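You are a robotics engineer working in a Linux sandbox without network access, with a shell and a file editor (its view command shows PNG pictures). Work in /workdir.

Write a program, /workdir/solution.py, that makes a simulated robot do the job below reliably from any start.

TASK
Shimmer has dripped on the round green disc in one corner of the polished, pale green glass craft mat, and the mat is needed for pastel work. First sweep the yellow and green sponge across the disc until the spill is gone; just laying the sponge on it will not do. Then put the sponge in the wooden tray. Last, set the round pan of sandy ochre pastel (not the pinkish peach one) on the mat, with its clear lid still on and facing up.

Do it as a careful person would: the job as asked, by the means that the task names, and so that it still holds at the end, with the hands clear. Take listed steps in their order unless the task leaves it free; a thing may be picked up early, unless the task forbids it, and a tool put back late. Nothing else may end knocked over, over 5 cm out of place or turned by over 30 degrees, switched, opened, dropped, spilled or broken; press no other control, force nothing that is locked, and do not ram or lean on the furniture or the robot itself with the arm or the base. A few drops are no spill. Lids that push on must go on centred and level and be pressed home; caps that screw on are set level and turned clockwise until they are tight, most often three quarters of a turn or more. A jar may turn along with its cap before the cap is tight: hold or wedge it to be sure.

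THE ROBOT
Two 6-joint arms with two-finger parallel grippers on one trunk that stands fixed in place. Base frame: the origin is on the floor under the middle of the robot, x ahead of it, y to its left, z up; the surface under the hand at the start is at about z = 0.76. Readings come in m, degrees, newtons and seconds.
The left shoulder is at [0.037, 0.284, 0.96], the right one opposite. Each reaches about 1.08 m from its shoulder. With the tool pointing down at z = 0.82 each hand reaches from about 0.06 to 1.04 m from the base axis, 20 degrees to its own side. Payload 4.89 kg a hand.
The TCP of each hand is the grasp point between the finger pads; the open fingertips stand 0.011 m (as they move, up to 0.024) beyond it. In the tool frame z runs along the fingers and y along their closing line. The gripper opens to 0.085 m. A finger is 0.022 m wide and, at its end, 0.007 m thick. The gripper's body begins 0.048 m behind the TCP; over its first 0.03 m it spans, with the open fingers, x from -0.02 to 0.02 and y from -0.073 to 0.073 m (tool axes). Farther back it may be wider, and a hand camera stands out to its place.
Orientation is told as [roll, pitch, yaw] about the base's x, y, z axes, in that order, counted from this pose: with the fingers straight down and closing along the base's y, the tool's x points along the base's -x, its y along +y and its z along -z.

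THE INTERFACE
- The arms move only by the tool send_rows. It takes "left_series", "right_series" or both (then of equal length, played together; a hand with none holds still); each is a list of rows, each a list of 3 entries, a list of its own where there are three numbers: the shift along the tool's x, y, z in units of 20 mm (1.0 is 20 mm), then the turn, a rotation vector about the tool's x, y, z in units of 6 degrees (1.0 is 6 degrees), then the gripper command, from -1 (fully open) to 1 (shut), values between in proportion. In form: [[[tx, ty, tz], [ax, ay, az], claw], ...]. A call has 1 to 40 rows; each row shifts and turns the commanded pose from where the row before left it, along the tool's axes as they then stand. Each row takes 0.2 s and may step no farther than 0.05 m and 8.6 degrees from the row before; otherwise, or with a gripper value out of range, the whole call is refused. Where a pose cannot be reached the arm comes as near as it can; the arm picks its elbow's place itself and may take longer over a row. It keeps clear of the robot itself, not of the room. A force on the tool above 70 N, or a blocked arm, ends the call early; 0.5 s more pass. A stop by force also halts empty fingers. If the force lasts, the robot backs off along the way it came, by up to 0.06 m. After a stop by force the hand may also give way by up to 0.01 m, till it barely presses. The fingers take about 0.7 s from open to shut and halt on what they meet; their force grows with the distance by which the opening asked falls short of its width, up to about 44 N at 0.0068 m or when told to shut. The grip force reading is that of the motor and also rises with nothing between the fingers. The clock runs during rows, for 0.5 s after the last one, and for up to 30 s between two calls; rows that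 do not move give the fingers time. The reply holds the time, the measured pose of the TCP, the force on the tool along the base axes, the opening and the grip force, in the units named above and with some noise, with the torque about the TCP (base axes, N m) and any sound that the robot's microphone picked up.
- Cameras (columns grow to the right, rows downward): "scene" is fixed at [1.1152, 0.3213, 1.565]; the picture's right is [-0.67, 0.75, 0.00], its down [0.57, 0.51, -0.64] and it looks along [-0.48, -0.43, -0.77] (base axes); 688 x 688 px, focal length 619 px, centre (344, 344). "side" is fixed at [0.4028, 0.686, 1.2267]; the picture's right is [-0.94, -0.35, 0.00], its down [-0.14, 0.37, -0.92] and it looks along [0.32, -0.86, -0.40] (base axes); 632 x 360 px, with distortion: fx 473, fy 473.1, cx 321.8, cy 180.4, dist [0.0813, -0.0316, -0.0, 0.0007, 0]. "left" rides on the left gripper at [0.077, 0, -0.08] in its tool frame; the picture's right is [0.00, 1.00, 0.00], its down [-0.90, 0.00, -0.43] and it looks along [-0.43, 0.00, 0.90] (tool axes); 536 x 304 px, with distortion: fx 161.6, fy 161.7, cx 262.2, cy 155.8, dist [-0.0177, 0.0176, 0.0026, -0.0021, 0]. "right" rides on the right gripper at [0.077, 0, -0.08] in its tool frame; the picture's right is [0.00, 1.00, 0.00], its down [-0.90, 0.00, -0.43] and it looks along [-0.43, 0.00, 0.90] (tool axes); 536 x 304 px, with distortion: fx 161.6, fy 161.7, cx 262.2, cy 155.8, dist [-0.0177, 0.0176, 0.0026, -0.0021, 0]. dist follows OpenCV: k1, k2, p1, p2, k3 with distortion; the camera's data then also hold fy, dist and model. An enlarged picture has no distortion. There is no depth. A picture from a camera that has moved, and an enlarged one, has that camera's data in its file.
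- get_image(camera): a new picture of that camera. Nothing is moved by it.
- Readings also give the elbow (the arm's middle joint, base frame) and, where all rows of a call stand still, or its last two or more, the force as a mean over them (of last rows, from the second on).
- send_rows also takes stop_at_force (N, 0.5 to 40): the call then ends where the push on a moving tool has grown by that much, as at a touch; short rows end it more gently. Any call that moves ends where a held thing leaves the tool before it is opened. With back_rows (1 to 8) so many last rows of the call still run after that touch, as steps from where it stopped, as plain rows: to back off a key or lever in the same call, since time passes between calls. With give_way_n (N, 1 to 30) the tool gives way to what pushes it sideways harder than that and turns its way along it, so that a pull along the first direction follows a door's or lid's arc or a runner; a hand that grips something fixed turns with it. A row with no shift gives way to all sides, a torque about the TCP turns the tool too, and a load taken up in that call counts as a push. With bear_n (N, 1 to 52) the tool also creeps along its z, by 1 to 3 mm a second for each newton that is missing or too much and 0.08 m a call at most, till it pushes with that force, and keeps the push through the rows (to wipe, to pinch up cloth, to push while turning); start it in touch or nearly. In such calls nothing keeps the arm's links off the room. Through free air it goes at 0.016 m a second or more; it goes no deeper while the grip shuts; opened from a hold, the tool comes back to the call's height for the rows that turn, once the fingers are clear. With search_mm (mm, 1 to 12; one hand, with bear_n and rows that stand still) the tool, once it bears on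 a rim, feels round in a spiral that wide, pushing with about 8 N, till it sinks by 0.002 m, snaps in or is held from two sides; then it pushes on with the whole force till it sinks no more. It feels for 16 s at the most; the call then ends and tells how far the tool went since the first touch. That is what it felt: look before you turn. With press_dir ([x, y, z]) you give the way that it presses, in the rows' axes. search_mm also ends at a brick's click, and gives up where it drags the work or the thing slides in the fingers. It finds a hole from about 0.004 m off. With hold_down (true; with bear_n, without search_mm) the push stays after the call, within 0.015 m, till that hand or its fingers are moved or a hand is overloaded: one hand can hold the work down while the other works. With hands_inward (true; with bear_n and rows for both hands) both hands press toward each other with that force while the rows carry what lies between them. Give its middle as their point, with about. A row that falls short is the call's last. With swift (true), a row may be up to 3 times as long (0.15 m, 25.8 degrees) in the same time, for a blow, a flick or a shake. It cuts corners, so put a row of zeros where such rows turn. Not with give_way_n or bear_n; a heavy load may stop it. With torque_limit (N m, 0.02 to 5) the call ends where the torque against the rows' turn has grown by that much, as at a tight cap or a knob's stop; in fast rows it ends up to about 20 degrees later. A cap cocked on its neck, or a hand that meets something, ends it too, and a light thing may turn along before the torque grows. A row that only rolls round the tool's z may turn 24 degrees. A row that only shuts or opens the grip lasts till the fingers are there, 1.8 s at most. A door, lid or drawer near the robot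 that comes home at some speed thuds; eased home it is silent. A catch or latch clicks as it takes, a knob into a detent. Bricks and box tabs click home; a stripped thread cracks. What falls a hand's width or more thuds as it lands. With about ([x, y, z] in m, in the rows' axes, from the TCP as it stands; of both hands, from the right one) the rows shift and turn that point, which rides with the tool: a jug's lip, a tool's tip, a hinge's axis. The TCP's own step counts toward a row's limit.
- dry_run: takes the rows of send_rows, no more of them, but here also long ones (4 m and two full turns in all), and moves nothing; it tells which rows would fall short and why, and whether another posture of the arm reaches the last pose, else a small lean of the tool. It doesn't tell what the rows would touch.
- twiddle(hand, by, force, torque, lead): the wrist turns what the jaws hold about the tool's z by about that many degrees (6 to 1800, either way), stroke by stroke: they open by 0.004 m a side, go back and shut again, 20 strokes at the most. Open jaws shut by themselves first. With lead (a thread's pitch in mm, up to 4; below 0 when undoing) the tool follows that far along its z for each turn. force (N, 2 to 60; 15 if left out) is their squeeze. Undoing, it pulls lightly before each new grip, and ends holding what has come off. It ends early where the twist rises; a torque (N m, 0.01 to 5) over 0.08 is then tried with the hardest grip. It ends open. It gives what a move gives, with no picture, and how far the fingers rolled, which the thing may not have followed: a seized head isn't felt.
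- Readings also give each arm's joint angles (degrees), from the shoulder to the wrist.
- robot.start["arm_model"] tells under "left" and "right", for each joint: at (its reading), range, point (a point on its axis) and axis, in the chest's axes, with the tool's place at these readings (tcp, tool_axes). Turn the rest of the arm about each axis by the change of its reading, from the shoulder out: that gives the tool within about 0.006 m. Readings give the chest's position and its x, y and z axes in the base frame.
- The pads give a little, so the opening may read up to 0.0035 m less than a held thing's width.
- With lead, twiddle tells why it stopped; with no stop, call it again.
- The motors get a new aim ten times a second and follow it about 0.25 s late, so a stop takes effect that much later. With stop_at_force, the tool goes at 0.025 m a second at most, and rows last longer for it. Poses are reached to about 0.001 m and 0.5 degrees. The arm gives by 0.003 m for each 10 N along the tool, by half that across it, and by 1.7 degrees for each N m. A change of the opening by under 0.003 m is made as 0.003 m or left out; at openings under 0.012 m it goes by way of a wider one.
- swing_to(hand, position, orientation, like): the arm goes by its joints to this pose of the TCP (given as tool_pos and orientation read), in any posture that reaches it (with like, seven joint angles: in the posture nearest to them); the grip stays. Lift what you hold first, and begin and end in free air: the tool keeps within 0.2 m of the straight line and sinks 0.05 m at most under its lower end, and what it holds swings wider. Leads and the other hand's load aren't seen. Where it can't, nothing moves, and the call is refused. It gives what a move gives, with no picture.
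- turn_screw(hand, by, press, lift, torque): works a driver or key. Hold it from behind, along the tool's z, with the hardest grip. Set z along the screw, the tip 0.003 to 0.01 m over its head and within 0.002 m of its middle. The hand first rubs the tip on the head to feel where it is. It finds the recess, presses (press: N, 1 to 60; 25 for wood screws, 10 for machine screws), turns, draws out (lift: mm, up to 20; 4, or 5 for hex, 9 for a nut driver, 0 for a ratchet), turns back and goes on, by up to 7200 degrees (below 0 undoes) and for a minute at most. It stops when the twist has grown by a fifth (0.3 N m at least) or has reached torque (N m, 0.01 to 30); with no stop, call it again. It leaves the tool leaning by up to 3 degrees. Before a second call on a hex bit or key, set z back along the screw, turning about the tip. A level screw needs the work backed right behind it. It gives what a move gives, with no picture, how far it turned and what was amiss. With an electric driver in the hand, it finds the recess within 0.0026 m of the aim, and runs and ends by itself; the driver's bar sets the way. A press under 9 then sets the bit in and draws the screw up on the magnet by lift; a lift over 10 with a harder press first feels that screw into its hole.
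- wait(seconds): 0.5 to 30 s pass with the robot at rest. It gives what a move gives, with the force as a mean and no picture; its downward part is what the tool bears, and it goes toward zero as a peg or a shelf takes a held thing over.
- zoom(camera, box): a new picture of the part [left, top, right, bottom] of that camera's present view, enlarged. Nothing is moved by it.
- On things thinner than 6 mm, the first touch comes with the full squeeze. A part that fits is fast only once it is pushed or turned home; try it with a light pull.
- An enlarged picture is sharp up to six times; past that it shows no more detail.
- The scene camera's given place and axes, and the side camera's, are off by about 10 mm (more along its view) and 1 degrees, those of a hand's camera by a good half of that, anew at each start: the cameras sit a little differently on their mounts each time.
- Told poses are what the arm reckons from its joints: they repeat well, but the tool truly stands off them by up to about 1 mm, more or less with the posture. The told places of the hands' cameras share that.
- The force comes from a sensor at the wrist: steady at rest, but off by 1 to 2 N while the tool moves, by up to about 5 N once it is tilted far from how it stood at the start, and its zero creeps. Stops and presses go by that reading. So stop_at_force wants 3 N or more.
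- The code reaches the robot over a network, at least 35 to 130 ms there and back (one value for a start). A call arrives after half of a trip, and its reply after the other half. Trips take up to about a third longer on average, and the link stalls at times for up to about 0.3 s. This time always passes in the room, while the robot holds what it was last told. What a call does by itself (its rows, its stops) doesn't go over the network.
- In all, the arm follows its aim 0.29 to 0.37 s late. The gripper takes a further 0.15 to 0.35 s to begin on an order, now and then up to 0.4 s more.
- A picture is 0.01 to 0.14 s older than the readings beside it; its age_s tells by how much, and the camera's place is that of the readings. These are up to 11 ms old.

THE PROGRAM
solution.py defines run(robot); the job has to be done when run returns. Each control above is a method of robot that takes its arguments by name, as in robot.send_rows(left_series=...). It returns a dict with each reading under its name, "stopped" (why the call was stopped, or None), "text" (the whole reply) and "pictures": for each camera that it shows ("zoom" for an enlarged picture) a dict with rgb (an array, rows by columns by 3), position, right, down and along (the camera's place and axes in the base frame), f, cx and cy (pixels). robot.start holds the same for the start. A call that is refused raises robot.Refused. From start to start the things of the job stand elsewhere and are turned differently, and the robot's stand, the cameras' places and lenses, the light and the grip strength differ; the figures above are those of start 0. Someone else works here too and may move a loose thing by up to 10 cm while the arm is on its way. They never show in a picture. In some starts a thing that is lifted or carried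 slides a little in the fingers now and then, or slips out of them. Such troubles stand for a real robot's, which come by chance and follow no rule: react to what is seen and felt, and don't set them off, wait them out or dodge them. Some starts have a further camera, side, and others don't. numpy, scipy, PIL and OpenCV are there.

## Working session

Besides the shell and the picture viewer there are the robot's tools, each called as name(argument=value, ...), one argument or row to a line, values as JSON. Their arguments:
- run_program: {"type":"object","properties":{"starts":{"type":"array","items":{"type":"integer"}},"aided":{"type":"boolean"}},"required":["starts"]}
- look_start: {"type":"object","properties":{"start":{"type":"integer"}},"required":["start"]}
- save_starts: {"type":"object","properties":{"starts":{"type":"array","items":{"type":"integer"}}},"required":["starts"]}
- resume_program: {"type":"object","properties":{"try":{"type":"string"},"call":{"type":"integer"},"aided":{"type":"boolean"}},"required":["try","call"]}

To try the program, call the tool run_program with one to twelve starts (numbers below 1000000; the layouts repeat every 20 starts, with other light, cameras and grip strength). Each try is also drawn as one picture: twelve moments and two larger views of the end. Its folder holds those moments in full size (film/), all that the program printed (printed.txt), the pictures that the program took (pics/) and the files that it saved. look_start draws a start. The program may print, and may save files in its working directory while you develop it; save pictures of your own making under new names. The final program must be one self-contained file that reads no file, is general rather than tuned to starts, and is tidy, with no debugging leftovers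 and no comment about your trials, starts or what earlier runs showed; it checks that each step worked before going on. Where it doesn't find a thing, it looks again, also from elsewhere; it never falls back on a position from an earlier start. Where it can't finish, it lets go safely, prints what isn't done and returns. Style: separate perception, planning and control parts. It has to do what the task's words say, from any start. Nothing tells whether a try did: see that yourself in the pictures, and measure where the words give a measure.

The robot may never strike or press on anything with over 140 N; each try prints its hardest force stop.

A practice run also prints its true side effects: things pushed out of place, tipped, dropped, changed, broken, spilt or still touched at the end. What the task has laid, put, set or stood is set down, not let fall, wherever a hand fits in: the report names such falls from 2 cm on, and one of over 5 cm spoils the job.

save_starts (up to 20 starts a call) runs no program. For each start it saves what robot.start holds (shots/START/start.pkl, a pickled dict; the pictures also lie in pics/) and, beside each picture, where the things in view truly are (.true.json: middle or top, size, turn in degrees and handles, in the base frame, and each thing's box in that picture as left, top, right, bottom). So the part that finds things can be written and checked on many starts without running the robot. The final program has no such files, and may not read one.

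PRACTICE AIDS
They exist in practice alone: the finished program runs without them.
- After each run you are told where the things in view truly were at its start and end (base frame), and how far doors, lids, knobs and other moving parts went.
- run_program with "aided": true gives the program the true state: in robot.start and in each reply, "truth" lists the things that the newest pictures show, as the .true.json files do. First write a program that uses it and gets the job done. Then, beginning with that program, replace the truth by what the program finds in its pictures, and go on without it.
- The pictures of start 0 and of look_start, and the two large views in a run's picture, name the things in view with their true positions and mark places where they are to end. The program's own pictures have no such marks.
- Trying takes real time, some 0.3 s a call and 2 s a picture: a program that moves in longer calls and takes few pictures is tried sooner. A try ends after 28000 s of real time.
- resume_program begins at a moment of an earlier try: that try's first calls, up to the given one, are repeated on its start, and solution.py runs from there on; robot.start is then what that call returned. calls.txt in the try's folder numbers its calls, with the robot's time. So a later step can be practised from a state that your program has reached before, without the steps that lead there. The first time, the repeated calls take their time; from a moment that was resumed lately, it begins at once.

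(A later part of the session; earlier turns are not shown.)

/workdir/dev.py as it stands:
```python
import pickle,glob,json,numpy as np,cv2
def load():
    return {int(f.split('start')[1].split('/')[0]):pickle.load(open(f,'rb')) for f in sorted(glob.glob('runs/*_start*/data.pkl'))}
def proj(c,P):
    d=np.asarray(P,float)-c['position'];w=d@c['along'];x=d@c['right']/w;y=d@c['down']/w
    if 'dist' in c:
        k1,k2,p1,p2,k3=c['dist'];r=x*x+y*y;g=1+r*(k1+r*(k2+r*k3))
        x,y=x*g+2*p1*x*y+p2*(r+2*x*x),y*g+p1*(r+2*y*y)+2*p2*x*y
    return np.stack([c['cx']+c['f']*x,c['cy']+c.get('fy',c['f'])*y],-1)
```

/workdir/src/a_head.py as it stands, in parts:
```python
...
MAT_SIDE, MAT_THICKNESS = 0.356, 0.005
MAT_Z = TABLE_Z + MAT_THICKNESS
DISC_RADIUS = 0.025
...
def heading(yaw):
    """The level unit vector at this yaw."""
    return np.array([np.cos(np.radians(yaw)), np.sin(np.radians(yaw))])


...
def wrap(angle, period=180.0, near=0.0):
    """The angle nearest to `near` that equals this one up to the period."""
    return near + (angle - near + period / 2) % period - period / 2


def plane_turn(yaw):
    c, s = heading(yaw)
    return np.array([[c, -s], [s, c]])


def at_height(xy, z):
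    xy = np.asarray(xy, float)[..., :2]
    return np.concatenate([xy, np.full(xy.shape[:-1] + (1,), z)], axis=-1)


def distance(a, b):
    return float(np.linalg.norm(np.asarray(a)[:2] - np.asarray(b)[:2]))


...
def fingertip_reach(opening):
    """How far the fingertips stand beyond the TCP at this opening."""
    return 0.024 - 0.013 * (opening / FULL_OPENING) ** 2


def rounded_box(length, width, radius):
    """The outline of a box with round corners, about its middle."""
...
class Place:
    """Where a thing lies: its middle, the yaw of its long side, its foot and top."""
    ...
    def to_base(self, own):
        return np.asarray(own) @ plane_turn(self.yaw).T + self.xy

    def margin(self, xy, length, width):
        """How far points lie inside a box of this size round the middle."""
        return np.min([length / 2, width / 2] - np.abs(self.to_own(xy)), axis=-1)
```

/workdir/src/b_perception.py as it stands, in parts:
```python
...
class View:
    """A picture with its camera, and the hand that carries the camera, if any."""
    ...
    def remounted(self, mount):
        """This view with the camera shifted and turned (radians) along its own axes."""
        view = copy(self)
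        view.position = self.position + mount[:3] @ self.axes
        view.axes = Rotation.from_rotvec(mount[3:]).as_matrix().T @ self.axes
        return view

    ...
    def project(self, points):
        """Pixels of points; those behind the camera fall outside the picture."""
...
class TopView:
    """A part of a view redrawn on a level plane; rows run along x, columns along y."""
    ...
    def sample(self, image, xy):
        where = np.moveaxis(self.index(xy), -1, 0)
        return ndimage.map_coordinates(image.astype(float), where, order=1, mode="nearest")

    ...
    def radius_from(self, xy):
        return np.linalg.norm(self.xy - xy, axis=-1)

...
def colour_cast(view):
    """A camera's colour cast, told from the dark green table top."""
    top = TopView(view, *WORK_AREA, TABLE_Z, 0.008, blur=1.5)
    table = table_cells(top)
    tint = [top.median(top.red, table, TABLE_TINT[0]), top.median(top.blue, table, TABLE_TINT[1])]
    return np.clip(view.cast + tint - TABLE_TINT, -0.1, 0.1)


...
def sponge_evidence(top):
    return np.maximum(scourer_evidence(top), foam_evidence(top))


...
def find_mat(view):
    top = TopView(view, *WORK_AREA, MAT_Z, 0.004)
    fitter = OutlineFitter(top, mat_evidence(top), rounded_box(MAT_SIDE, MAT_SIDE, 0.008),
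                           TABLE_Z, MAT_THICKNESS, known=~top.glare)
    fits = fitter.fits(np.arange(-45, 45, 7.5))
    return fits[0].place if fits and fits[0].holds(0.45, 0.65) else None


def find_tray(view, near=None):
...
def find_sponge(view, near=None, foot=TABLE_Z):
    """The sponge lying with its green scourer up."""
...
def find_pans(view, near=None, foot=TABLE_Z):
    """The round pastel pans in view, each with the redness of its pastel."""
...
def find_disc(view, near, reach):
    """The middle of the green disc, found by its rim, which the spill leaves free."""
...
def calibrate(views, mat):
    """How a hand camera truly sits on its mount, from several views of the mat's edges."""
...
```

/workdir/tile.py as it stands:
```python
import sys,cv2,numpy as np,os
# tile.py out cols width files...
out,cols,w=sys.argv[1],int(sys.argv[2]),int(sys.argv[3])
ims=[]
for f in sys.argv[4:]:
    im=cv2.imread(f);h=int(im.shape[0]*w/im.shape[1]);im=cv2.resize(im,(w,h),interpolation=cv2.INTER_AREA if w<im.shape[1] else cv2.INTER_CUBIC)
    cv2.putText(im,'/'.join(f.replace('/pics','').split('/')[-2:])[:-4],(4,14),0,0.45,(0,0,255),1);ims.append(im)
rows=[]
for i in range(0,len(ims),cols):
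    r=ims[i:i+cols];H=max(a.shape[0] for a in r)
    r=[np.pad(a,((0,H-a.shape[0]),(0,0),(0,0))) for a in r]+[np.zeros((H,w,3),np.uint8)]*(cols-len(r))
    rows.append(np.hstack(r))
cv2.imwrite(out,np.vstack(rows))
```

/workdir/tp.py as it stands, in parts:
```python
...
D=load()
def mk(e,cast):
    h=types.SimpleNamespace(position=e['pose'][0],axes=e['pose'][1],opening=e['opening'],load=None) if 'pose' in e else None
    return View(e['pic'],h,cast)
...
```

```bash
cd /workdir
cat >> src/b_perception.py <<'E'


def spill_share(view, disc):
    """The share of the disc that is still covered; None if it isn't seen whole and clear."""
    top = TopView(view, disc, 1.2 * DISC_RADIUS, MAT_Z, 0.0004, blur=0.6)
    face = top.radius_from(disc) < DISC_RADIUS - 0.002
    if np.mean((~top.seen | top.glare | (sponge_evidence(top) > 0.5))[face]) > 0.03:
        return None
    covered = face & (ndimage.gaussian_filter(top.blue - top.red, 1.0) < 0.25)
    wider_than_print = cv2.getStructuringElement(cv2.MORPH_ELLIPSE, (11, 11))
    covered = cv2.morphologyEx(covered.astype(np.uint8), cv2.MORPH_OPEN, wider_than_print)
    return float(covered.sum() / face.sum())


class FreeGround:
    """How far spots lie from the nearest outline of any thing, or from unseen ground."""

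    def __init__(self, view, middle, half, ignore):
        self.top = top = TopView(view, middle, half, MAT_Z, 0.002)
        steps = [ndimage.gaussian_gradient_magnitude(image, 1.5) / top.cell
                 for image in (np.log(top.light), top.blue)]
        busy = ((steps[0] > 14) | (steps[1] > 14) | top.glare | ~top.seen) & ~ignore(top.xy)
        self.clearance = top.cell * ndimage.distance_transform_edt(~ndimage.binary_fill_holes(busy))

    def at(self, xy):
        return self.top.sample(self.clearance, xy)
E
cat > t4.py <<'E'
from tp import *
ims=[]
for s in (20,22,24,25,26,28):
    d=D[s];T=d['pan_lo']['truth'];M=np.array(T['glass craft mat']['centre']);mat=Place(M[:2]);col=[]
    for k,mid,h,ig in(('mat',M,0.2,lambda xy:mat.margin(xy,MAT_SIDE,MAT_SIDE)<0.015),('mat_left_zoom',M,0.2,lambda xy:mat.margin(xy,MAT_SIDE,MAT_SIDE)<0.015),('pan_hi',M[:2]+[.061,.26],0.1,lambda xy:np.linalg.norm(xy-M[:2]-[.061,.26],axis=-1)<0.041)):
        F=FreeGround(mk(d[k],(0,0)),mid,h,ig);a=np.dstack([F.top.light]*3);a[F.clearance==0,2]=255
        col.append(cv2.resize(a.clip(0,255).astype(np.uint8),(210,210)))
    ims.append(np.vstack(col))
cv2.imwrite('v/a.png',np.hstack(ims))
E
python3 t4.py
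```

```text
(no output)
```

View /workdir/v/a.png

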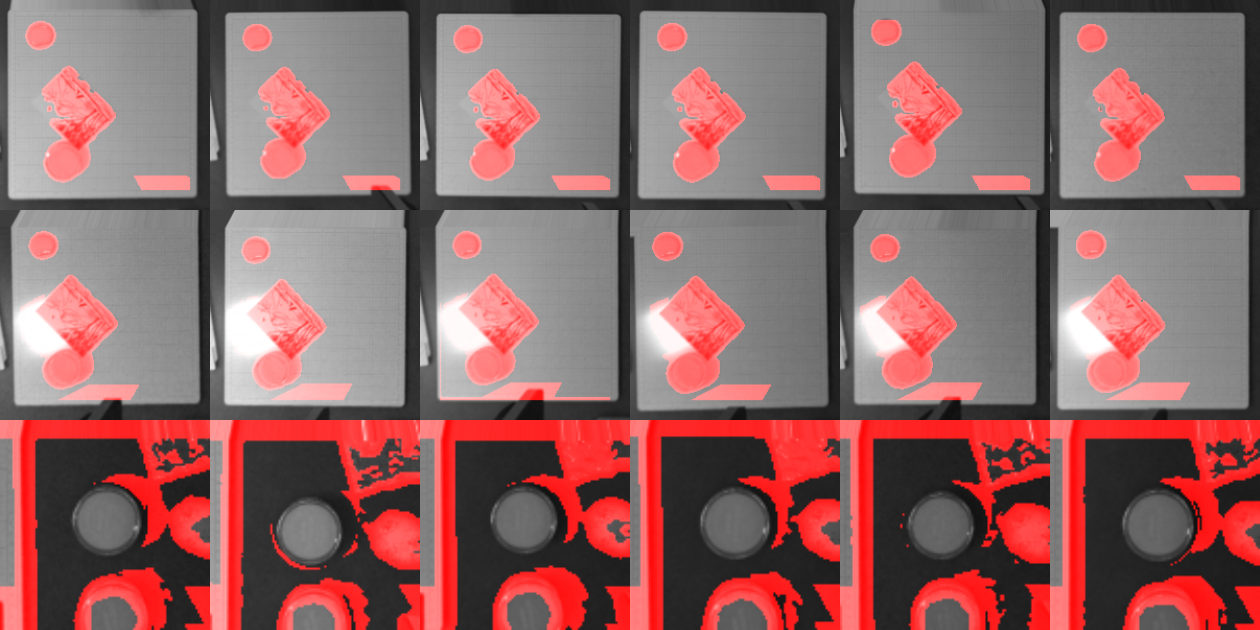

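```bash
cd /workdir; python3 - <<'E'
s=open('src/b_perception.py').read()
s=s.replace('''        steps = [ndimage.gaussian_gradient_magnitude(image, 1.5) / top.cell
                 for image in (np.log(top.light), top.blue)]
        busy = ((steps[0] > 14) | (steps[1] > 14) | top.glare | ~top.seen) & ~ignore(top.xy)
''','''        lit = np.maximum(top.light, 55.0)
        step = np.max([ndimage.gaussian_gradient_magnitude(image, 1.5) / top.cell
                       for image in (np.log(lit), top.blue * top.light / lit)], axis=0)
        busy = ((step > 13) | top.glare | ~top.seen) & ~ignore(top.xy)
''')
s+='''

class Eyes:
    """Takes the pictures and keeps what is learnt about each camera."""

    def __init__(self, robot):
        self.robot = robot
        self.latest = dict(robot.start["pictures"])
        self.casts = {name: colour_cast(View(picture)) for name, picture in self.latest.items()}
        self.mounts = {name: np.zeros(6) for name in self.latest}
        self.fixed = [name for name in ("scene", "side") if name in self.latest]

    def view(self, name, picture, hand):
        return View(picture, hand, self.casts[name]).remounted(self.mounts[name])

    def look(self, name, hand=None):
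        self.latest[name] = self.robot.get_image(camera=name)["pictures"][name]
        return self.view(name, self.latest[name], hand)

    def enlarge(self, name, hand, point, times):
        """An enlarged picture round a point; the camera must have looked from here just now."""
        wide = self.view(name, self.latest[name], hand)
        size = np.array(wide.rgb.shape[1::-1], float)
        half = size / (2 * times)
        middle = np.clip(wide.project(np.asarray(point)), half, size - half)
        box = [int(round(value)) for value in (*(middle - half), *(middle + half))]
        return self.view(name, self.robot.zoom(camera=name, box=box)["pictures"]["zoom"], hand)
'''
open('src/b_perception.py','w').write(s)
E
cat > src/c_planning.py <<'E'


# =============================================================================
# Planning
# =============================================================================

CAMERA_OFFSET = 0.077
YAW_LIMIT = 110.0
STROKE = 0.07
OCHRE_REDNESS, PEACH_REDNESS = 0.075, 0.195


@dataclass
class Pose:
    """A tool pose: fingers down at a yaw, their tips leaning forward by `lean`."""
    position: np.ndarray
    yaw: float = 0.0
    lean: float = 0.0

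    @property
    def axes(self):
        turn = Rotation.from_euler("yz", [-self.lean, self.yaw], degrees=True)
        return turn.as_matrix() @ TOOL_DOWN

    def at(self, z):
        return Pose(at_height(self.position, z), self.yaw, self.lean)

    def toward(self, other, part):
        return Pose(self.position + part * (other.position - self.position),
                    self.yaw + part * (other.yaw - self.yaw),
                    self.lean + part * (other.lean - self.lean))


def pose_over(xy, z, yaw=0.0, ahead=0.0, aside=0.0):
    """The tool above a spot, shifted ahead and to the left as its yaw points."""
    return Pose(at_height(np.asarray(xy)[:2] + plane_turn(yaw) @ [ahead, aside], z), yaw)


def nearest_yaw(yaw, present):
    """Of the two tool yaws along a line, the one nearest the present that the wrist allows."""
    nearest = wrap(yaw, 180.0, present)
    return nearest if abs(nearest) <= YAW_LIMIT else wrap(yaw)


def mat_corners(mat, inset):
    signs = np.array([(1, 1), (-1, 1), (-1, -1), (1, -1)])
    return mat.to_base(signs * (MAT_SIDE / 2 - inset))


def mat_margin(mat, xy):
    return mat.margin(xy, MAT_SIDE, MAT_SIDE)


def calibration_poses(mat, shoulder):
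    """Two low poses, turned apart, with the camera over the mat's nearest corner."""
    corner = min(mat_corners(mat, 0.06), key=lambda xy: distance(xy, shoulder))
    return [pose_over(corner, MAT_Z + 0.115, yaw, CAMERA_OFFSET) for yaw in (70.0, -70.0)]


def overview_pose(mat, shoulder):
    """A pose from which the hand's camera takes in the mat and its own side of it."""
    toward = np.sign(shoulder[1] - mat.xy[1])
    return pose_over(mat.xy, MAT_Z + 0.27, ahead=-0.05, aside=0.11 * toward)


def grid_points(length, width, step=0.005):
    along, across = (np.linspace(-d / 2, d / 2, int(d / step) + 1) for d in (length, width))
    return np.stack(np.meshgrid(along, across), axis=-1).reshape(-1, 2)


def plan_sweep(disc, mat, ground):
    """The lane over the disc that keeps the sponge on the mat and off what lies there."""
    swept = grid_points(SPONGE_LENGTH + STROKE, SPONGE_WIDTH + 0.016)

    def merit(lane):
        points = lane.to_base(swept)
        return (min(ground.at(points).min(), 0.015) + 0.5 * min(mat_margin(mat, points).min(), 0)
                - 0.1 * distance(lane.xy, disc))

    return max((Place(disc + shift * heading(yaw), yaw)
                for yaw in mat.yaw + np.arange(0, 360, 15.0) for shift in (0.0, 0.01, 0.02)),
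               key=merit)


def sweep_path(lane, yaw, z):
    """Strokes to and fro along the lane, on its middle and a little to each side."""
    ends = [(1, 0), (-1, 0), (1, 1), (-1, 1), (1, -1), (-1, -1), (1, 0), (0, 0)]
    return [pose_over(lane.to_base([end * STROKE / 2, side * 0.008]), z, yaw) for end, side in ends]


def pick_ochre(pans):
    """The ochre pan among those seen: the less red of the two, or a clearly sandy one."""
    pans = sorted((pan for pan in pans if abs(pan[1] - OCHRE_REDNESS) < 0.2), key=lambda p: p[1])
    if not pans:
        return None
    redness = pans[0][1]
    outshone = pans[-1][1] - redness > 0.5 * (PEACH_REDNESS - OCHRE_REDNESS)
    return pans[0][0] if outshone or redness < (OCHRE_REDNESS + PEACH_REDNESS) / 2 else None


def plan_pan_yaw(pan, others, ground):
    """The tool yaw at which both fingers come down on free ground beside the pan."""
    finger = grid_points(0.024, 0.012, 0.004) + [0.0, FULL_OPENING / 2 + 0.004]
    fingers = np.vstack([finger, -finger])

    def merit(yaw):
        points = Place(pan.xy, yaw).to_base(fingers)
        gaps = [np.linalg.norm(points - other.xy, axis=1).min() - PAN_RADIUS for other in others]
        return np.minimum(ground.at(points), 0.006).mean() + min([0.012, *gaps]) - 5e-5 * abs(yaw)

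    return float(max(np.arange(-90, 91, 10.0), key=merit))


def pan_grasp(xy, foot, yaw, lean):
    """The pose that holds a pan from its base to its lid, the fingertips just off the ground."""
    tilt = np.radians(lean)
    tips = fingertip_reach(2 * PAN_RADIUS) * np.cos(tilt) + 0.011 * np.sin(tilt)
    pose = pose_over(xy, foot + tips + 0.0025, yaw, ahead=-0.012 * np.tan(tilt))
    return Pose(pose.position, yaw, lean)


def plan_pan_spot(mat, ground, pan, shoulder):
    """A roomy spot well inside the mat, not far from the pan and the arm; None if there is none."""
    spots = mat.to_base(grid_points(MAT_SIDE, MAT_SIDE))
    room = np.minimum(ground.at(spots), mat_margin(mat, spots) - 0.01)
    merit = (np.minimum(room, 0.07) - 0.03 * np.linalg.norm(spots - pan.xy, axis=1)
             - 0.03 * np.linalg.norm(spots - shoulder, axis=1))
    best = int(np.argmax(merit))
    return spots[best] if room[best] > PAN_RADIUS + 0.008 else None


def sponge_in_tray(sponge, tray):
    corners = sponge.to_base(rounded_box(SPONGE_LENGTH, SPONGE_WIDTH, 0.008))
    return tray.margin(corners, TRAY_LENGTH, TRAY_WIDTH).min() > TRAY_WALL
E
cat > src/d_control.py <<'E'


# =============================================================================
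# Control
# =============================================================================

ROW_SHIFT, ROW_TURN, MOST_ROWS = 0.02, 6.0, 40
FREE_STEP, CARRY_STEP, NEAR_STEP, FEEL_STEP = 0.045, 0.03, 0.015, 0.004
TOUCH_FORCE = 4.0


class GiveUp(Exception):
    """The job cannot be taken further."""


@dataclass
class HandState:
    """What perception needs of a hand: its pose, its opening and its load's size."""
    position: np.ndarray
    axes: np.ndarray
    opening: float
    load: tuple


class Arm:
    """One arm, moved by straight lines between poses. The arms share their readings."""

    def __init__(self, robot, side, readings):
        self.robot, self.side, self.readings = robot, side, readings
        self.asked_opening = FULL_OPENING
        self.load = None
        first_joint = np.array(robot.start["arm_model"][side]["point"][0])
        self.shoulder = (first_joint + robot.start["chest position"])[:2]

    def reading(self, name):
        return self.readings[f"{self.side}_{name}"]

    @property
    def pose(self):
        _, pitch, yaw = self.reading("orientation")
        return Pose(np.array(self.reading("tool_pos"), float), yaw, -pitch)

    @property
    def axes(self):
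        turn = Rotation.from_euler("xyz", self.reading("orientation"), degrees=True)
        return turn.as_matrix() @ TOOL_DOWN

    @property
    def hand(self):
        return HandState(self.pose.position, self.axes, self.reading("opening"), self.load)

    def row(self, shift=(0, 0, 0), turn=(0, 0, 0)):
        return [[float(v) / ROW_SHIFT for v in shift], [float(v) / ROW_TURN for v in turn],
                1 - 2 * self.asked_opening / FULL_OPENING]

    def rows(self, poses, step):
        """Rows from the present pose through these, resting for a row at each corner."""
        start, axes, rows = self.pose, self.axes, []
        for goal in poses:
            turn = np.hypot(goal.yaw - start.yaw, goal.lean - start.lean)
            count = int(max(np.linalg.norm(goal.position - start.position) / step, turn / 7.5)) + 1
            shift = (goal.position - start.position) / count
            rows += [self.row()] if rows else []
            for k in range(1, count + 1):
                aim = start.toward(goal, k / count).axes
                rotation = Rotation.from_matrix(axes.T @ aim).as_rotvec(degrees=True)
                rows.append(self.row(shift @ axes, np.clip(rotation, -8.0, 8.0)))
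                axes = aim
            start = goal
        return rows

    def send(self, rows, **options):
        """Plays rows; returns why they were stopped, or None."""
        for first in range(0, len(rows), MOST_ROWS):
            series = {f"{self.side}_series": rows[first:first + MOST_ROWS]}
            reply = self.robot.send_rows(**series, **options)
            self.readings.update(reply)
            if reply["stopped"]:
                return reply["stopped"]
        return None

    def is_at(self, pose, within=0.005):
        return (np.linalg.norm(self.pose.position - pose.position) < within
                and abs(self.pose.yaw - pose.yaw) < 3)

    def move(self, *poses, step=FREE_STEP):
        """Goes through the poses; tells whether the last was reached without a stop."""
        return not self.send(self.rows(poses, step)) and self.is_at(poses[-1])

    def travel(self, pose, step=FREE_STEP):
        """Goes to a pose, rising first if that lies well above the hand."""
        here = self.pose
        rise = min(pose.position[2], TABLE_Z + 0.11) - here.position[2]
        first = [here.at(here.position[2] + rise)] if rise > 0.01 else []
        return self.move(*first, pose, step=step)

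    def rise(self, z, step=NEAR_STEP):
        return self.move(self.pose.at(max(z, self.pose.position[2])), step=step)

    def feel_down(self, pose):
        """Goes slowly to a pose below; tells whether it touched something on the way."""
        return bool(self.send(self.rows([pose], FEEL_STEP), stop_at_force=TOUCH_FORCE))

    def set_opening(self, opening):
        self.asked_opening = opening
        self.send([self.row()] * 2)

    def reaches(self, *poses):
        reply = self.robot.dry_run(**{f"{self.side}_series": self.rows(poses, FREE_STEP)[:MOST_ROWS]})
        return "fall short" not in reply["text"]
E
cat > src/e_job.py <<'E'


# =============================================================================
# The job
# =============================================================================

SURVEY_POSE = pose_over((0.45, -0.09), TABLE_Z + 0.33)
REST_POSES = {"left": pose_over((0.48, 0.56), TABLE_Z + 0.27),
              "right": pose_over((0.46, -0.46), TABLE_Z + 0.24)}
SEARCH_SPOTS = {"left": [(0.72, 0.25), (0.80, 0.10), (0.80, 0.38), (0.55, 0.20)],
                "right": [(0.45, -0.09), (0.42, 0.15), (0.42, -0.36), (0.68, -0.10)]}
SPONGE_GRIP, PAN_GRIP = 0.044, 0.055
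SPONGE_CARRY = TRAY_HEIGHT + 0.018
PAN_CARRY = PAN_HEIGHT + 0.011
WIPE_FORCE = 6.0
TRIES = 6


class Job:
    """The right hand works the sponge, the left hand moves the pan."""

    def __init__(self, robot):
        readings = dict(robot.start)
        self.left, self.right = (Arm(robot, side, readings) for side in ("left", "right"))
        self.eyes = Eyes(robot)
        self.mat = self.disc = self.ground = self.sponge = self.tray = self.pan = None
        self.hang = 0.0

    # ---- Looking ------------------------------------------------------------

    def look(self, arm):
        return self.eyes.look(arm.side, arm.hand)

    def enlarge(self, arm, point, times):
        return self.eyes.enlarge(arm.side, arm.hand, point, times)

    def search(self, arm, name, find):
        """Looks for a thing from here, with the fixed cameras, then from other places."""
        found = find(self.look(arm))
        for camera in self.eyes.fixed:
            found = found or find(self.eyes.look(camera))
        for spot in SEARCH_SPOTS[arm.side]:
            if found is None:
                arm.travel(pose_over(spot, TABLE_Z + 0.27))
                found = find(self.look(arm)) or find(self.eyes.look("scene"))
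        if found is None:
            raise GiveUp(f"the {name} was not found")
        return found

    def study_mat(self, arm):
        """Calibrates a hand's camera on the mat's edges; returns its view of the whole mat."""
        views = []
        for pose in (*calibration_poses(self.mat, arm.shoulder), overview_pose(self.mat, arm.shoulder)):
            arm.travel(pose)
            views.append(self.look(arm))
        mat = find_mat(views[-1]) or self.search(arm, "mat", find_mat)
        self.eyes.mounts[arm.side], self.mat = calibrate(views, mat)
        return self.mat_view(arm)

    def mat_view(self, arm):
        arm_pose = overview_pose(self.mat, arm.shoulder)
        if not arm.is_at(arm_pose, 0.04):
            arm.travel(arm_pose)
            self.look(arm)
        return self.enlarge(arm, at_height(self.mat.xy, MAT_Z), 1.3)

    def free_ground_on_mat(self, view, ignore=lambda xy: False):
        return FreeGround(view, self.mat.xy, 0.75 * MAT_SIDE,
                          lambda xy: (mat_margin(self.mat, xy) < 0.015) | ignore(xy))

    def survey(self):
        """Finds the sponge, the tray, the mat and its disc."""
        arm = self.right
        self.left.travel(REST_POSES["left"])
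        arm.travel(SURVEY_POSE)
        view = self.look(arm)
        self.sponge = find_sponge(view) or self.search(arm, "sponge", find_sponge)
        self.tray = find_tray(view) or self.search(arm, "tray", find_tray)
        self.mat = find_mat(view) or self.search(arm, "mat", find_mat)
        overview = self.study_mat(arm)
        self.disc = self.search_disc(overview)
        self.ground = self.free_ground_on_mat(
            overview, lambda xy: np.linalg.norm(xy - self.disc, axis=-1) < DISC_RADIUS + 0.012)

    def search_disc(self, overview):
        arm = self.right
        corners = sorted(mat_corners(self.mat, 0.055), key=lambda xy: distance(xy, arm.shoulder))
        for corner in corners:
            disc = find_disc(overview, corner, 0.03)
            if disc is None:
                arm.travel(pose_over(corner, MAT_Z + 0.13, ahead=0.03))
                self.look(arm)
                disc = find_disc(self.enlarge(arm, at_height(corner, MAT_Z), 2.5), corner, 0.04)
            if disc is not None:
                return disc
        raise GiveUp("the green disc was not found")

    # ---- The sponge ---------------------------------------------------------

    def foot_of(self, xy):
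        """The height of what a thing at this spot rests on."""
        if self.tray.margin(xy, TRAY_LENGTH, TRAY_WIDTH) > 0:
            return TABLE_Z + TRAY_FLOOR
        return MAT_Z if mat_margin(self.mat, xy) > 0 else TABLE_Z

    def see_sponge(self, view):
        return find_sponge(view, self.sponge.xy, self.foot_of(self.sponge.xy))

    def holds_sponge(self):
        return self.right.load is not None and self.right.reading("finger_force") > 1.5

    def take_sponge(self):
        """Has the sponge in the hand at carrying height, picking it up if need be."""
        arm = self.right
        for _ in range(TRIES):
            if self.holds_sponge():
                return
            if arm.load is not None:
                self.sponge = Place(arm.pose.position[:2], arm.pose.yaw)
                self.let_go(arm)
            if self.reach_round_sponge():
                arm.set_opening(SPONGE_GRIP)
                arm.load = (SPONGE_LENGTH, SPONGE_WIDTH, SPONGE_HEIGHT + 0.004)
                self.hang = arm.pose.position[2] - self.sponge.foot + 0.003
                arm.rise(TABLE_Z + SPONGE_CARRY + self.hang)
        if not self.holds_sponge():
            raise GiveUp("the sponge could not be picked up")

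    def reach_round_sponge(self):
        """Brings the open fingers down round the sponge, looking anew at each height."""
        arm = self.right

        def over(height, ahead=0.0):
            yaw = nearest_yaw(self.sponge.yaw, arm.pose.yaw)
            return pose_over(self.sponge.xy, self.sponge.top + height, yaw, ahead)

        self.sponge.top = max(self.sponge.top, TABLE_Z + SPONGE_HEIGHT)
        for _ in range(TRIES):
            expected = self.sponge
            arm.travel(over(0.11, ahead=0.03))
            self.sponge = self.see_sponge(self.look(arm)) or self.search(arm, "sponge", find_sponge)
            if distance(self.sponge.xy, expected.xy) < 0.05:
                break
        for _ in range(TRIES):
            arm.move(over(0.035))
            seen = self.see_sponge(self.look(arm))
            if seen is None:
                return False
            self.sponge = seen
            if arm.is_at(over(0.035), 0.004):
                break
        grasp = over(0.002)
        arm.feel_down(grasp)
        self.sponge = self.see_sponge(self.look(arm)) or self.sponge
        return (arm.pose.position[2] < grasp.position[2] + 0.006
                and distance(self.sponge.xy, arm.pose.position) < 0.012)

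    def carry_sponge(self, xy, yaw, ahead=0.0, aside=0.0):
        """Carries the sponge low over the table; tells whether it is still held."""
        z = TABLE_Z + SPONGE_CARRY + self.hang
        self.right.travel(pose_over(xy, z, yaw, ahead, aside), CARRY_STEP)
        return self.holds_sponge()

    def inspect_disc(self, yaw):
        """Looks at the disc past the held sponge; returns the covered share, or None."""
        arm = self.right
        for aside in (0.0, 0.08, -0.08):
            if not self.carry_sponge(self.disc, yaw, CAMERA_OFFSET + 0.006, aside):
                return None
            wide = self.look(arm)
            disc = find_disc(wide, self.disc, 0.12)
            if disc is not None:
                close = self.enlarge(arm, at_height(disc, MAT_Z), 3.0)
                exact = find_disc(close, disc, 0.01)
                self.disc = disc if exact is None else exact
                share = spill_share(close, self.disc)
                if share is not None:
                    return share
        return None

    def sweep(self, lane, yaw):
        """Presses the sponge on the mat and rubs it to and fro across the disc."""
        arm = self.right
        if not self.carry_sponge(lane.xy, yaw):
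            return False
        arm.move(arm.pose.at(MAT_Z + self.hang + 0.012), step=NEAR_STEP)
        arm.feel_down(arm.pose.at(MAT_Z + fingertip_reach(SPONGE_GRIP) + 0.004))
        if not self.holds_sponge():
            return False
        path = sweep_path(lane, yaw, arm.pose.position[2])
        stopped = None
        for strokes in (path[:4], path[4:]):
            z = arm.pose.position[2]
            stopped = stopped or arm.send(arm.rows([pose.at(z) for pose in strokes], 0.012),
                                          bear_n=WIPE_FORCE)
        arm.rise(TABLE_Z + SPONGE_CARRY + self.hang)
        return not stopped

    def wipe_spill(self):
        """Sweeps till a picture shows the disc clean."""
        sweeps = 0
        for _ in range(TRIES + 2):
            self.take_sponge()
            lane = plan_sweep(self.disc, self.mat, self.ground)
            yaw = nearest_yaw(lane.yaw, self.right.pose.yaw)
            share = self.inspect_disc(yaw)
            if sweeps and share is not None and share < 0.01:
                return
            if self.holds_sponge():
                lane = plan_sweep(self.disc, self.mat, self.ground)
                sweeps += self.sweep(lane, nearest_yaw(lane.yaw, yaw))
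        raise GiveUp("the disc could not be seen clean")

    def see_tray_past_sponge(self):
        """Finds the tray anew while the sponge is carried; None if the sponge is lost."""
        arm = self.right
        yaw = nearest_yaw(self.tray.yaw, arm.pose.yaw)
        for ahead, aside in ((0.05, 0.0), (0.13, 0.0), (-0.04, 0.0)):
            if not self.carry_sponge(self.tray.xy, yaw, ahead, aside):
                return None
            tray = find_tray(self.look(arm), self.tray.xy)
            if tray is not None:
                return tray
        return self.search(arm, "tray", find_tray)

    def lay_sponge_in_tray(self):
        arm = self.right
        for _ in range(TRIES):
            expected, self.tray = self.tray, self.see_tray_past_sponge() or self.tray
            if distance(self.tray.xy, expected.xy) < 0.02:
                break
        if not self.carry_sponge(self.tray.xy, nearest_yaw(self.tray.yaw, arm.pose.yaw)):
            return
        floor = TABLE_Z + TRAY_FLOOR
        arm.feel_down(arm.pose.at(floor + fingertip_reach(SPONGE_GRIP) + 0.004))
        if arm.pose.position[2] < floor + self.hang + 0.012:
            self.sponge = Place(arm.pose.position[:2], arm.pose.yaw)
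            self.let_go(arm)

    def sponge_is_stowed(self):
        """Looks from above whether the sponge lies flat inside the tray."""
        arm = self.right
        arm.travel(pose_over(self.tray.xy, TABLE_Z + 0.19, arm.pose.yaw, ahead=0.04))
        view = self.look(arm)
        self.tray = find_tray(view, self.tray.xy) or self.search(arm, "tray", find_tray)
        self.sponge = self.see_sponge(view) or self.search(arm, "sponge", find_sponge)
        return sponge_in_tray(self.sponge, self.tray)

    def stow_sponge(self):
        for _ in range(TRIES):
            self.take_sponge()
            self.lay_sponge_in_tray()
            if self.right.load is None and self.sponge_is_stowed():
                self.right.travel(REST_POSES["right"])
                return
        raise GiveUp("the sponge does not lie in the tray")

    # ---- The pan ------------------------------------------------------------

    def see_pans(self, view):
        return find_pans(view, self.pan.xy, self.foot_of(self.pan.xy))

    def search_pan(self):
        return self.search(self.left, "ochre pan", lambda view: pick_ochre(find_pans(view)))

    def holds_pan(self):
        arm = self.left
        return arm.reading("opening") > PAN_GRIP + 0.002 and arm.reading("finger_force") > 5

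    def hover_over_pan(self):
        """Looks at the ochre pan from above; returns the view and the other pans in it."""
        arm = self.left
        for _ in range(TRIES):
            expected = self.pan
            arm.travel(pose_over(self.pan.xy, TABLE_Z + 0.14, ahead=-0.015))
            wide = self.look(arm)
            view = self.enlarge(arm, at_height(self.pan.xy + [0.02, 0.0], TABLE_Z), 1.5)
            pans = self.see_pans(view)
            self.pan = pick_ochre(pans) or pick_ochre(self.see_pans(wide)) or self.search_pan()
            if pick_ochre(pans) and distance(self.pan.xy, expected.xy) < 0.03:
                return view, [pan for pan, _ in pans if pan is not self.pan]
        raise GiveUp("the ochre pan could not be seen from above")

    def reach_round_pan(self):
        """Brings the open fingers down round the pan, looking anew at each height."""
        arm = self.left
        view, others = self.hover_over_pan()
        ground = FreeGround(view, self.pan.xy, 0.08, lambda xy:
                            np.linalg.norm(xy - self.pan.xy, axis=-1) < PAN_RADIUS + 0.008)
        yaw = plan_pan_yaw(self.pan, others, ground)
        for lean in (0.0, 12.0, 24.0):
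            grasp = pan_grasp(self.pan.xy, self.pan.foot, yaw, lean)
            if arm.reaches(grasp.at(self.pan.top + 0.04), grasp):
                break
        for _ in range(3):
            arm.move(grasp.at(self.pan.top + 0.03))
            seen = pick_ochre(self.see_pans(self.look(arm)))
            if seen is None or distance(seen.xy, self.pan.xy) > 0.015:
                self.pan = seen or self.pan
                return False
            self.pan = seen
            grasp = pan_grasp(self.pan.xy, self.pan.foot, yaw, lean)
            if distance(arm.pose.position, grasp.position) < 0.004:
                break
        arm.feel_down(grasp)
        self.pan = pick_ochre(self.see_pans(self.look(arm))) or self.pan
        return (arm.pose.position[2] < grasp.position[2] + 0.005
                and distance(self.pan.xy, arm.pose.position) < 0.012)

    def carry_pan(self, spot):
        """Grips the pan and sets it down on the spot; tells whether it was held all the way."""
        arm = self.left
        arm.set_opening(PAN_GRIP)
        arm.load = (2 * PAN_RADIUS, 2 * PAN_RADIUS, PAN_HEIGHT)
        held = arm.pose
        self.hang = held.position[2] - self.pan.foot
        goal = Pose(at_height(spot + held.position[:2] - self.pan.xy, MAT_Z + self.hang),
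                    held.yaw, held.lean)
        z = TABLE_Z + PAN_CARRY + self.hang
        for pose, step in ((held.at(z), 0.01), (goal.at(z), 0.02)):
            if self.holds_pan():
                arm.move(pose, step=step)
        if self.holds_pan():
            arm.feel_down(goal.at(goal.position[2] - 0.006))
        set_down = self.holds_pan() and arm.is_at(goal, 0.012)
        self.pan = Place(arm.pose.position[:2])
        self.let_go(arm)
        return set_down

    def place_pan(self):
        arm = self.left
        overview = self.study_mat(arm)
        self.pan = pick_ochre(find_pans(overview)) or self.search_pan()
        spot = plan_pan_spot(self.mat, self.free_ground_on_mat(overview), self.pan, arm.shoulder)
        if spot is None:
            raise GiveUp("no free spot was seen on the mat")
        for _ in range(TRIES):
            if self.reach_round_pan() and self.carry_pan(spot):
                self.hover_over_pan()
                if mat_margin(self.mat, self.pan.xy) > PAN_RADIUS + 0.005:
                    return
        raise GiveUp("the pan does not stand on the mat")

    # ---- Ending -------------------------------------------------------------

    def let_go(self, arm):
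        arm.set_opening(FULL_OPENING)
        arm.load = None
        arm.rise(TABLE_Z + 0.09)

    def clear_hands(self):
        """Sets down whatever is still held and takes both hands away from the table."""
        for arm in (self.right, self.left):
            if arm.load is not None:
                arm.feel_down(arm.pose.at(TABLE_Z + fingertip_reach(arm.reading("opening"))))
                self.let_go(arm)
            if not arm.is_at(REST_POSES[arm.side], 0.02):
                arm.travel(REST_POSES[arm.side])


def run(robot):
    job = Job(robot)
    steps = [("finding the things", job.survey),
             ("wiping the spill off the disc", job.wipe_spill),
             ("putting the sponge in the tray", job.stow_sponge),
             ("setting the ochre pan on the mat", job.place_pan)]
    try:
        while steps:
            steps[0][1]()
            print(f"Done: {steps.pop(0)[0]}.")
    except (GiveUp, robot.Refused) as reason:
        print(f"Not done: {'; '.join(name for name, _ in steps)} ({reason}).")
    job.clear_hands()
E
cat > src/z_dev.py <<'E'


# ---- development recorder (not part of the final program)
import pickle as _pk, sys as _sys
_LOG=[];_run=run
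def _fmt(r):
    if isinstance(r,Place): return '(%.4f %.4f y%.0f)'%(*r.xy,r.yaw)
    if isinstance(r,np.ndarray): return str(r.round(4).tolist())
    if isinstance(r,(list,tuple)): return '['+' '.join(map(_fmt,r))+']'
    if isinstance(r,float): return '%.3f'%r
    return str(r)
def _wrap(n):
    f=globals()[n]
    def g(*a,**k):
        r=f(*a,**k);print('   ',n,_fmt(r),'view',len(_LOG)-1);return r
    globals()[n]=g
for _n in [n for n in list(globals()) if n.startswith(('find_','plan_','spill_share','calibrate'))]:_wrap(_n)
_send=Arm.send
def _s(self,rows,**o):
    r=_send(self,rows,**o);f=_sys._getframe(1)
    while 'self' not in f.f_locals or isinstance(f.f_locals['self'],Arm):f=f.f_back
    print('t%.1f'%self.readings['t'],self.side[0],f.f_code.co_name,len(rows),self.reading('tool_pos'),self.reading('orientation'),'F',self.reading('ft_force'),'op',self.reading('opening'),self.reading('finger_force'),o or '',(r or '')[:90]);return r
Arm.send=_s
_view=Eyes.view
def _v(self,name,picture,hand):
    if not _LOG or _LOG[-1]['pic'] is not picture and all(e['pic'] is not picture for e in _LOG[-3:]):
        _LOG.append(dict(name=name,pic=picture,hand=hand and dict(vars(hand)),cast=self.casts[name],mount=self.mounts[name].copy()))
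    return _view(self,name,picture,hand)
Eyes.view=_v
def run(robot):
    try:_run(robot)
    finally:_pk.dump(_LOG,open('views.pkl','wb'))
E
cat > build.sh <<'E'
cd /workdir; cat src/[a-e]_*.py > solution.py; [ "$1" = dev ] && cat src/z_dev.py >> solution.py; python3 -m py_compile solution.py && wc -l solution.py
E
bash build.sh dev
```

```text
1192 solution.py
```

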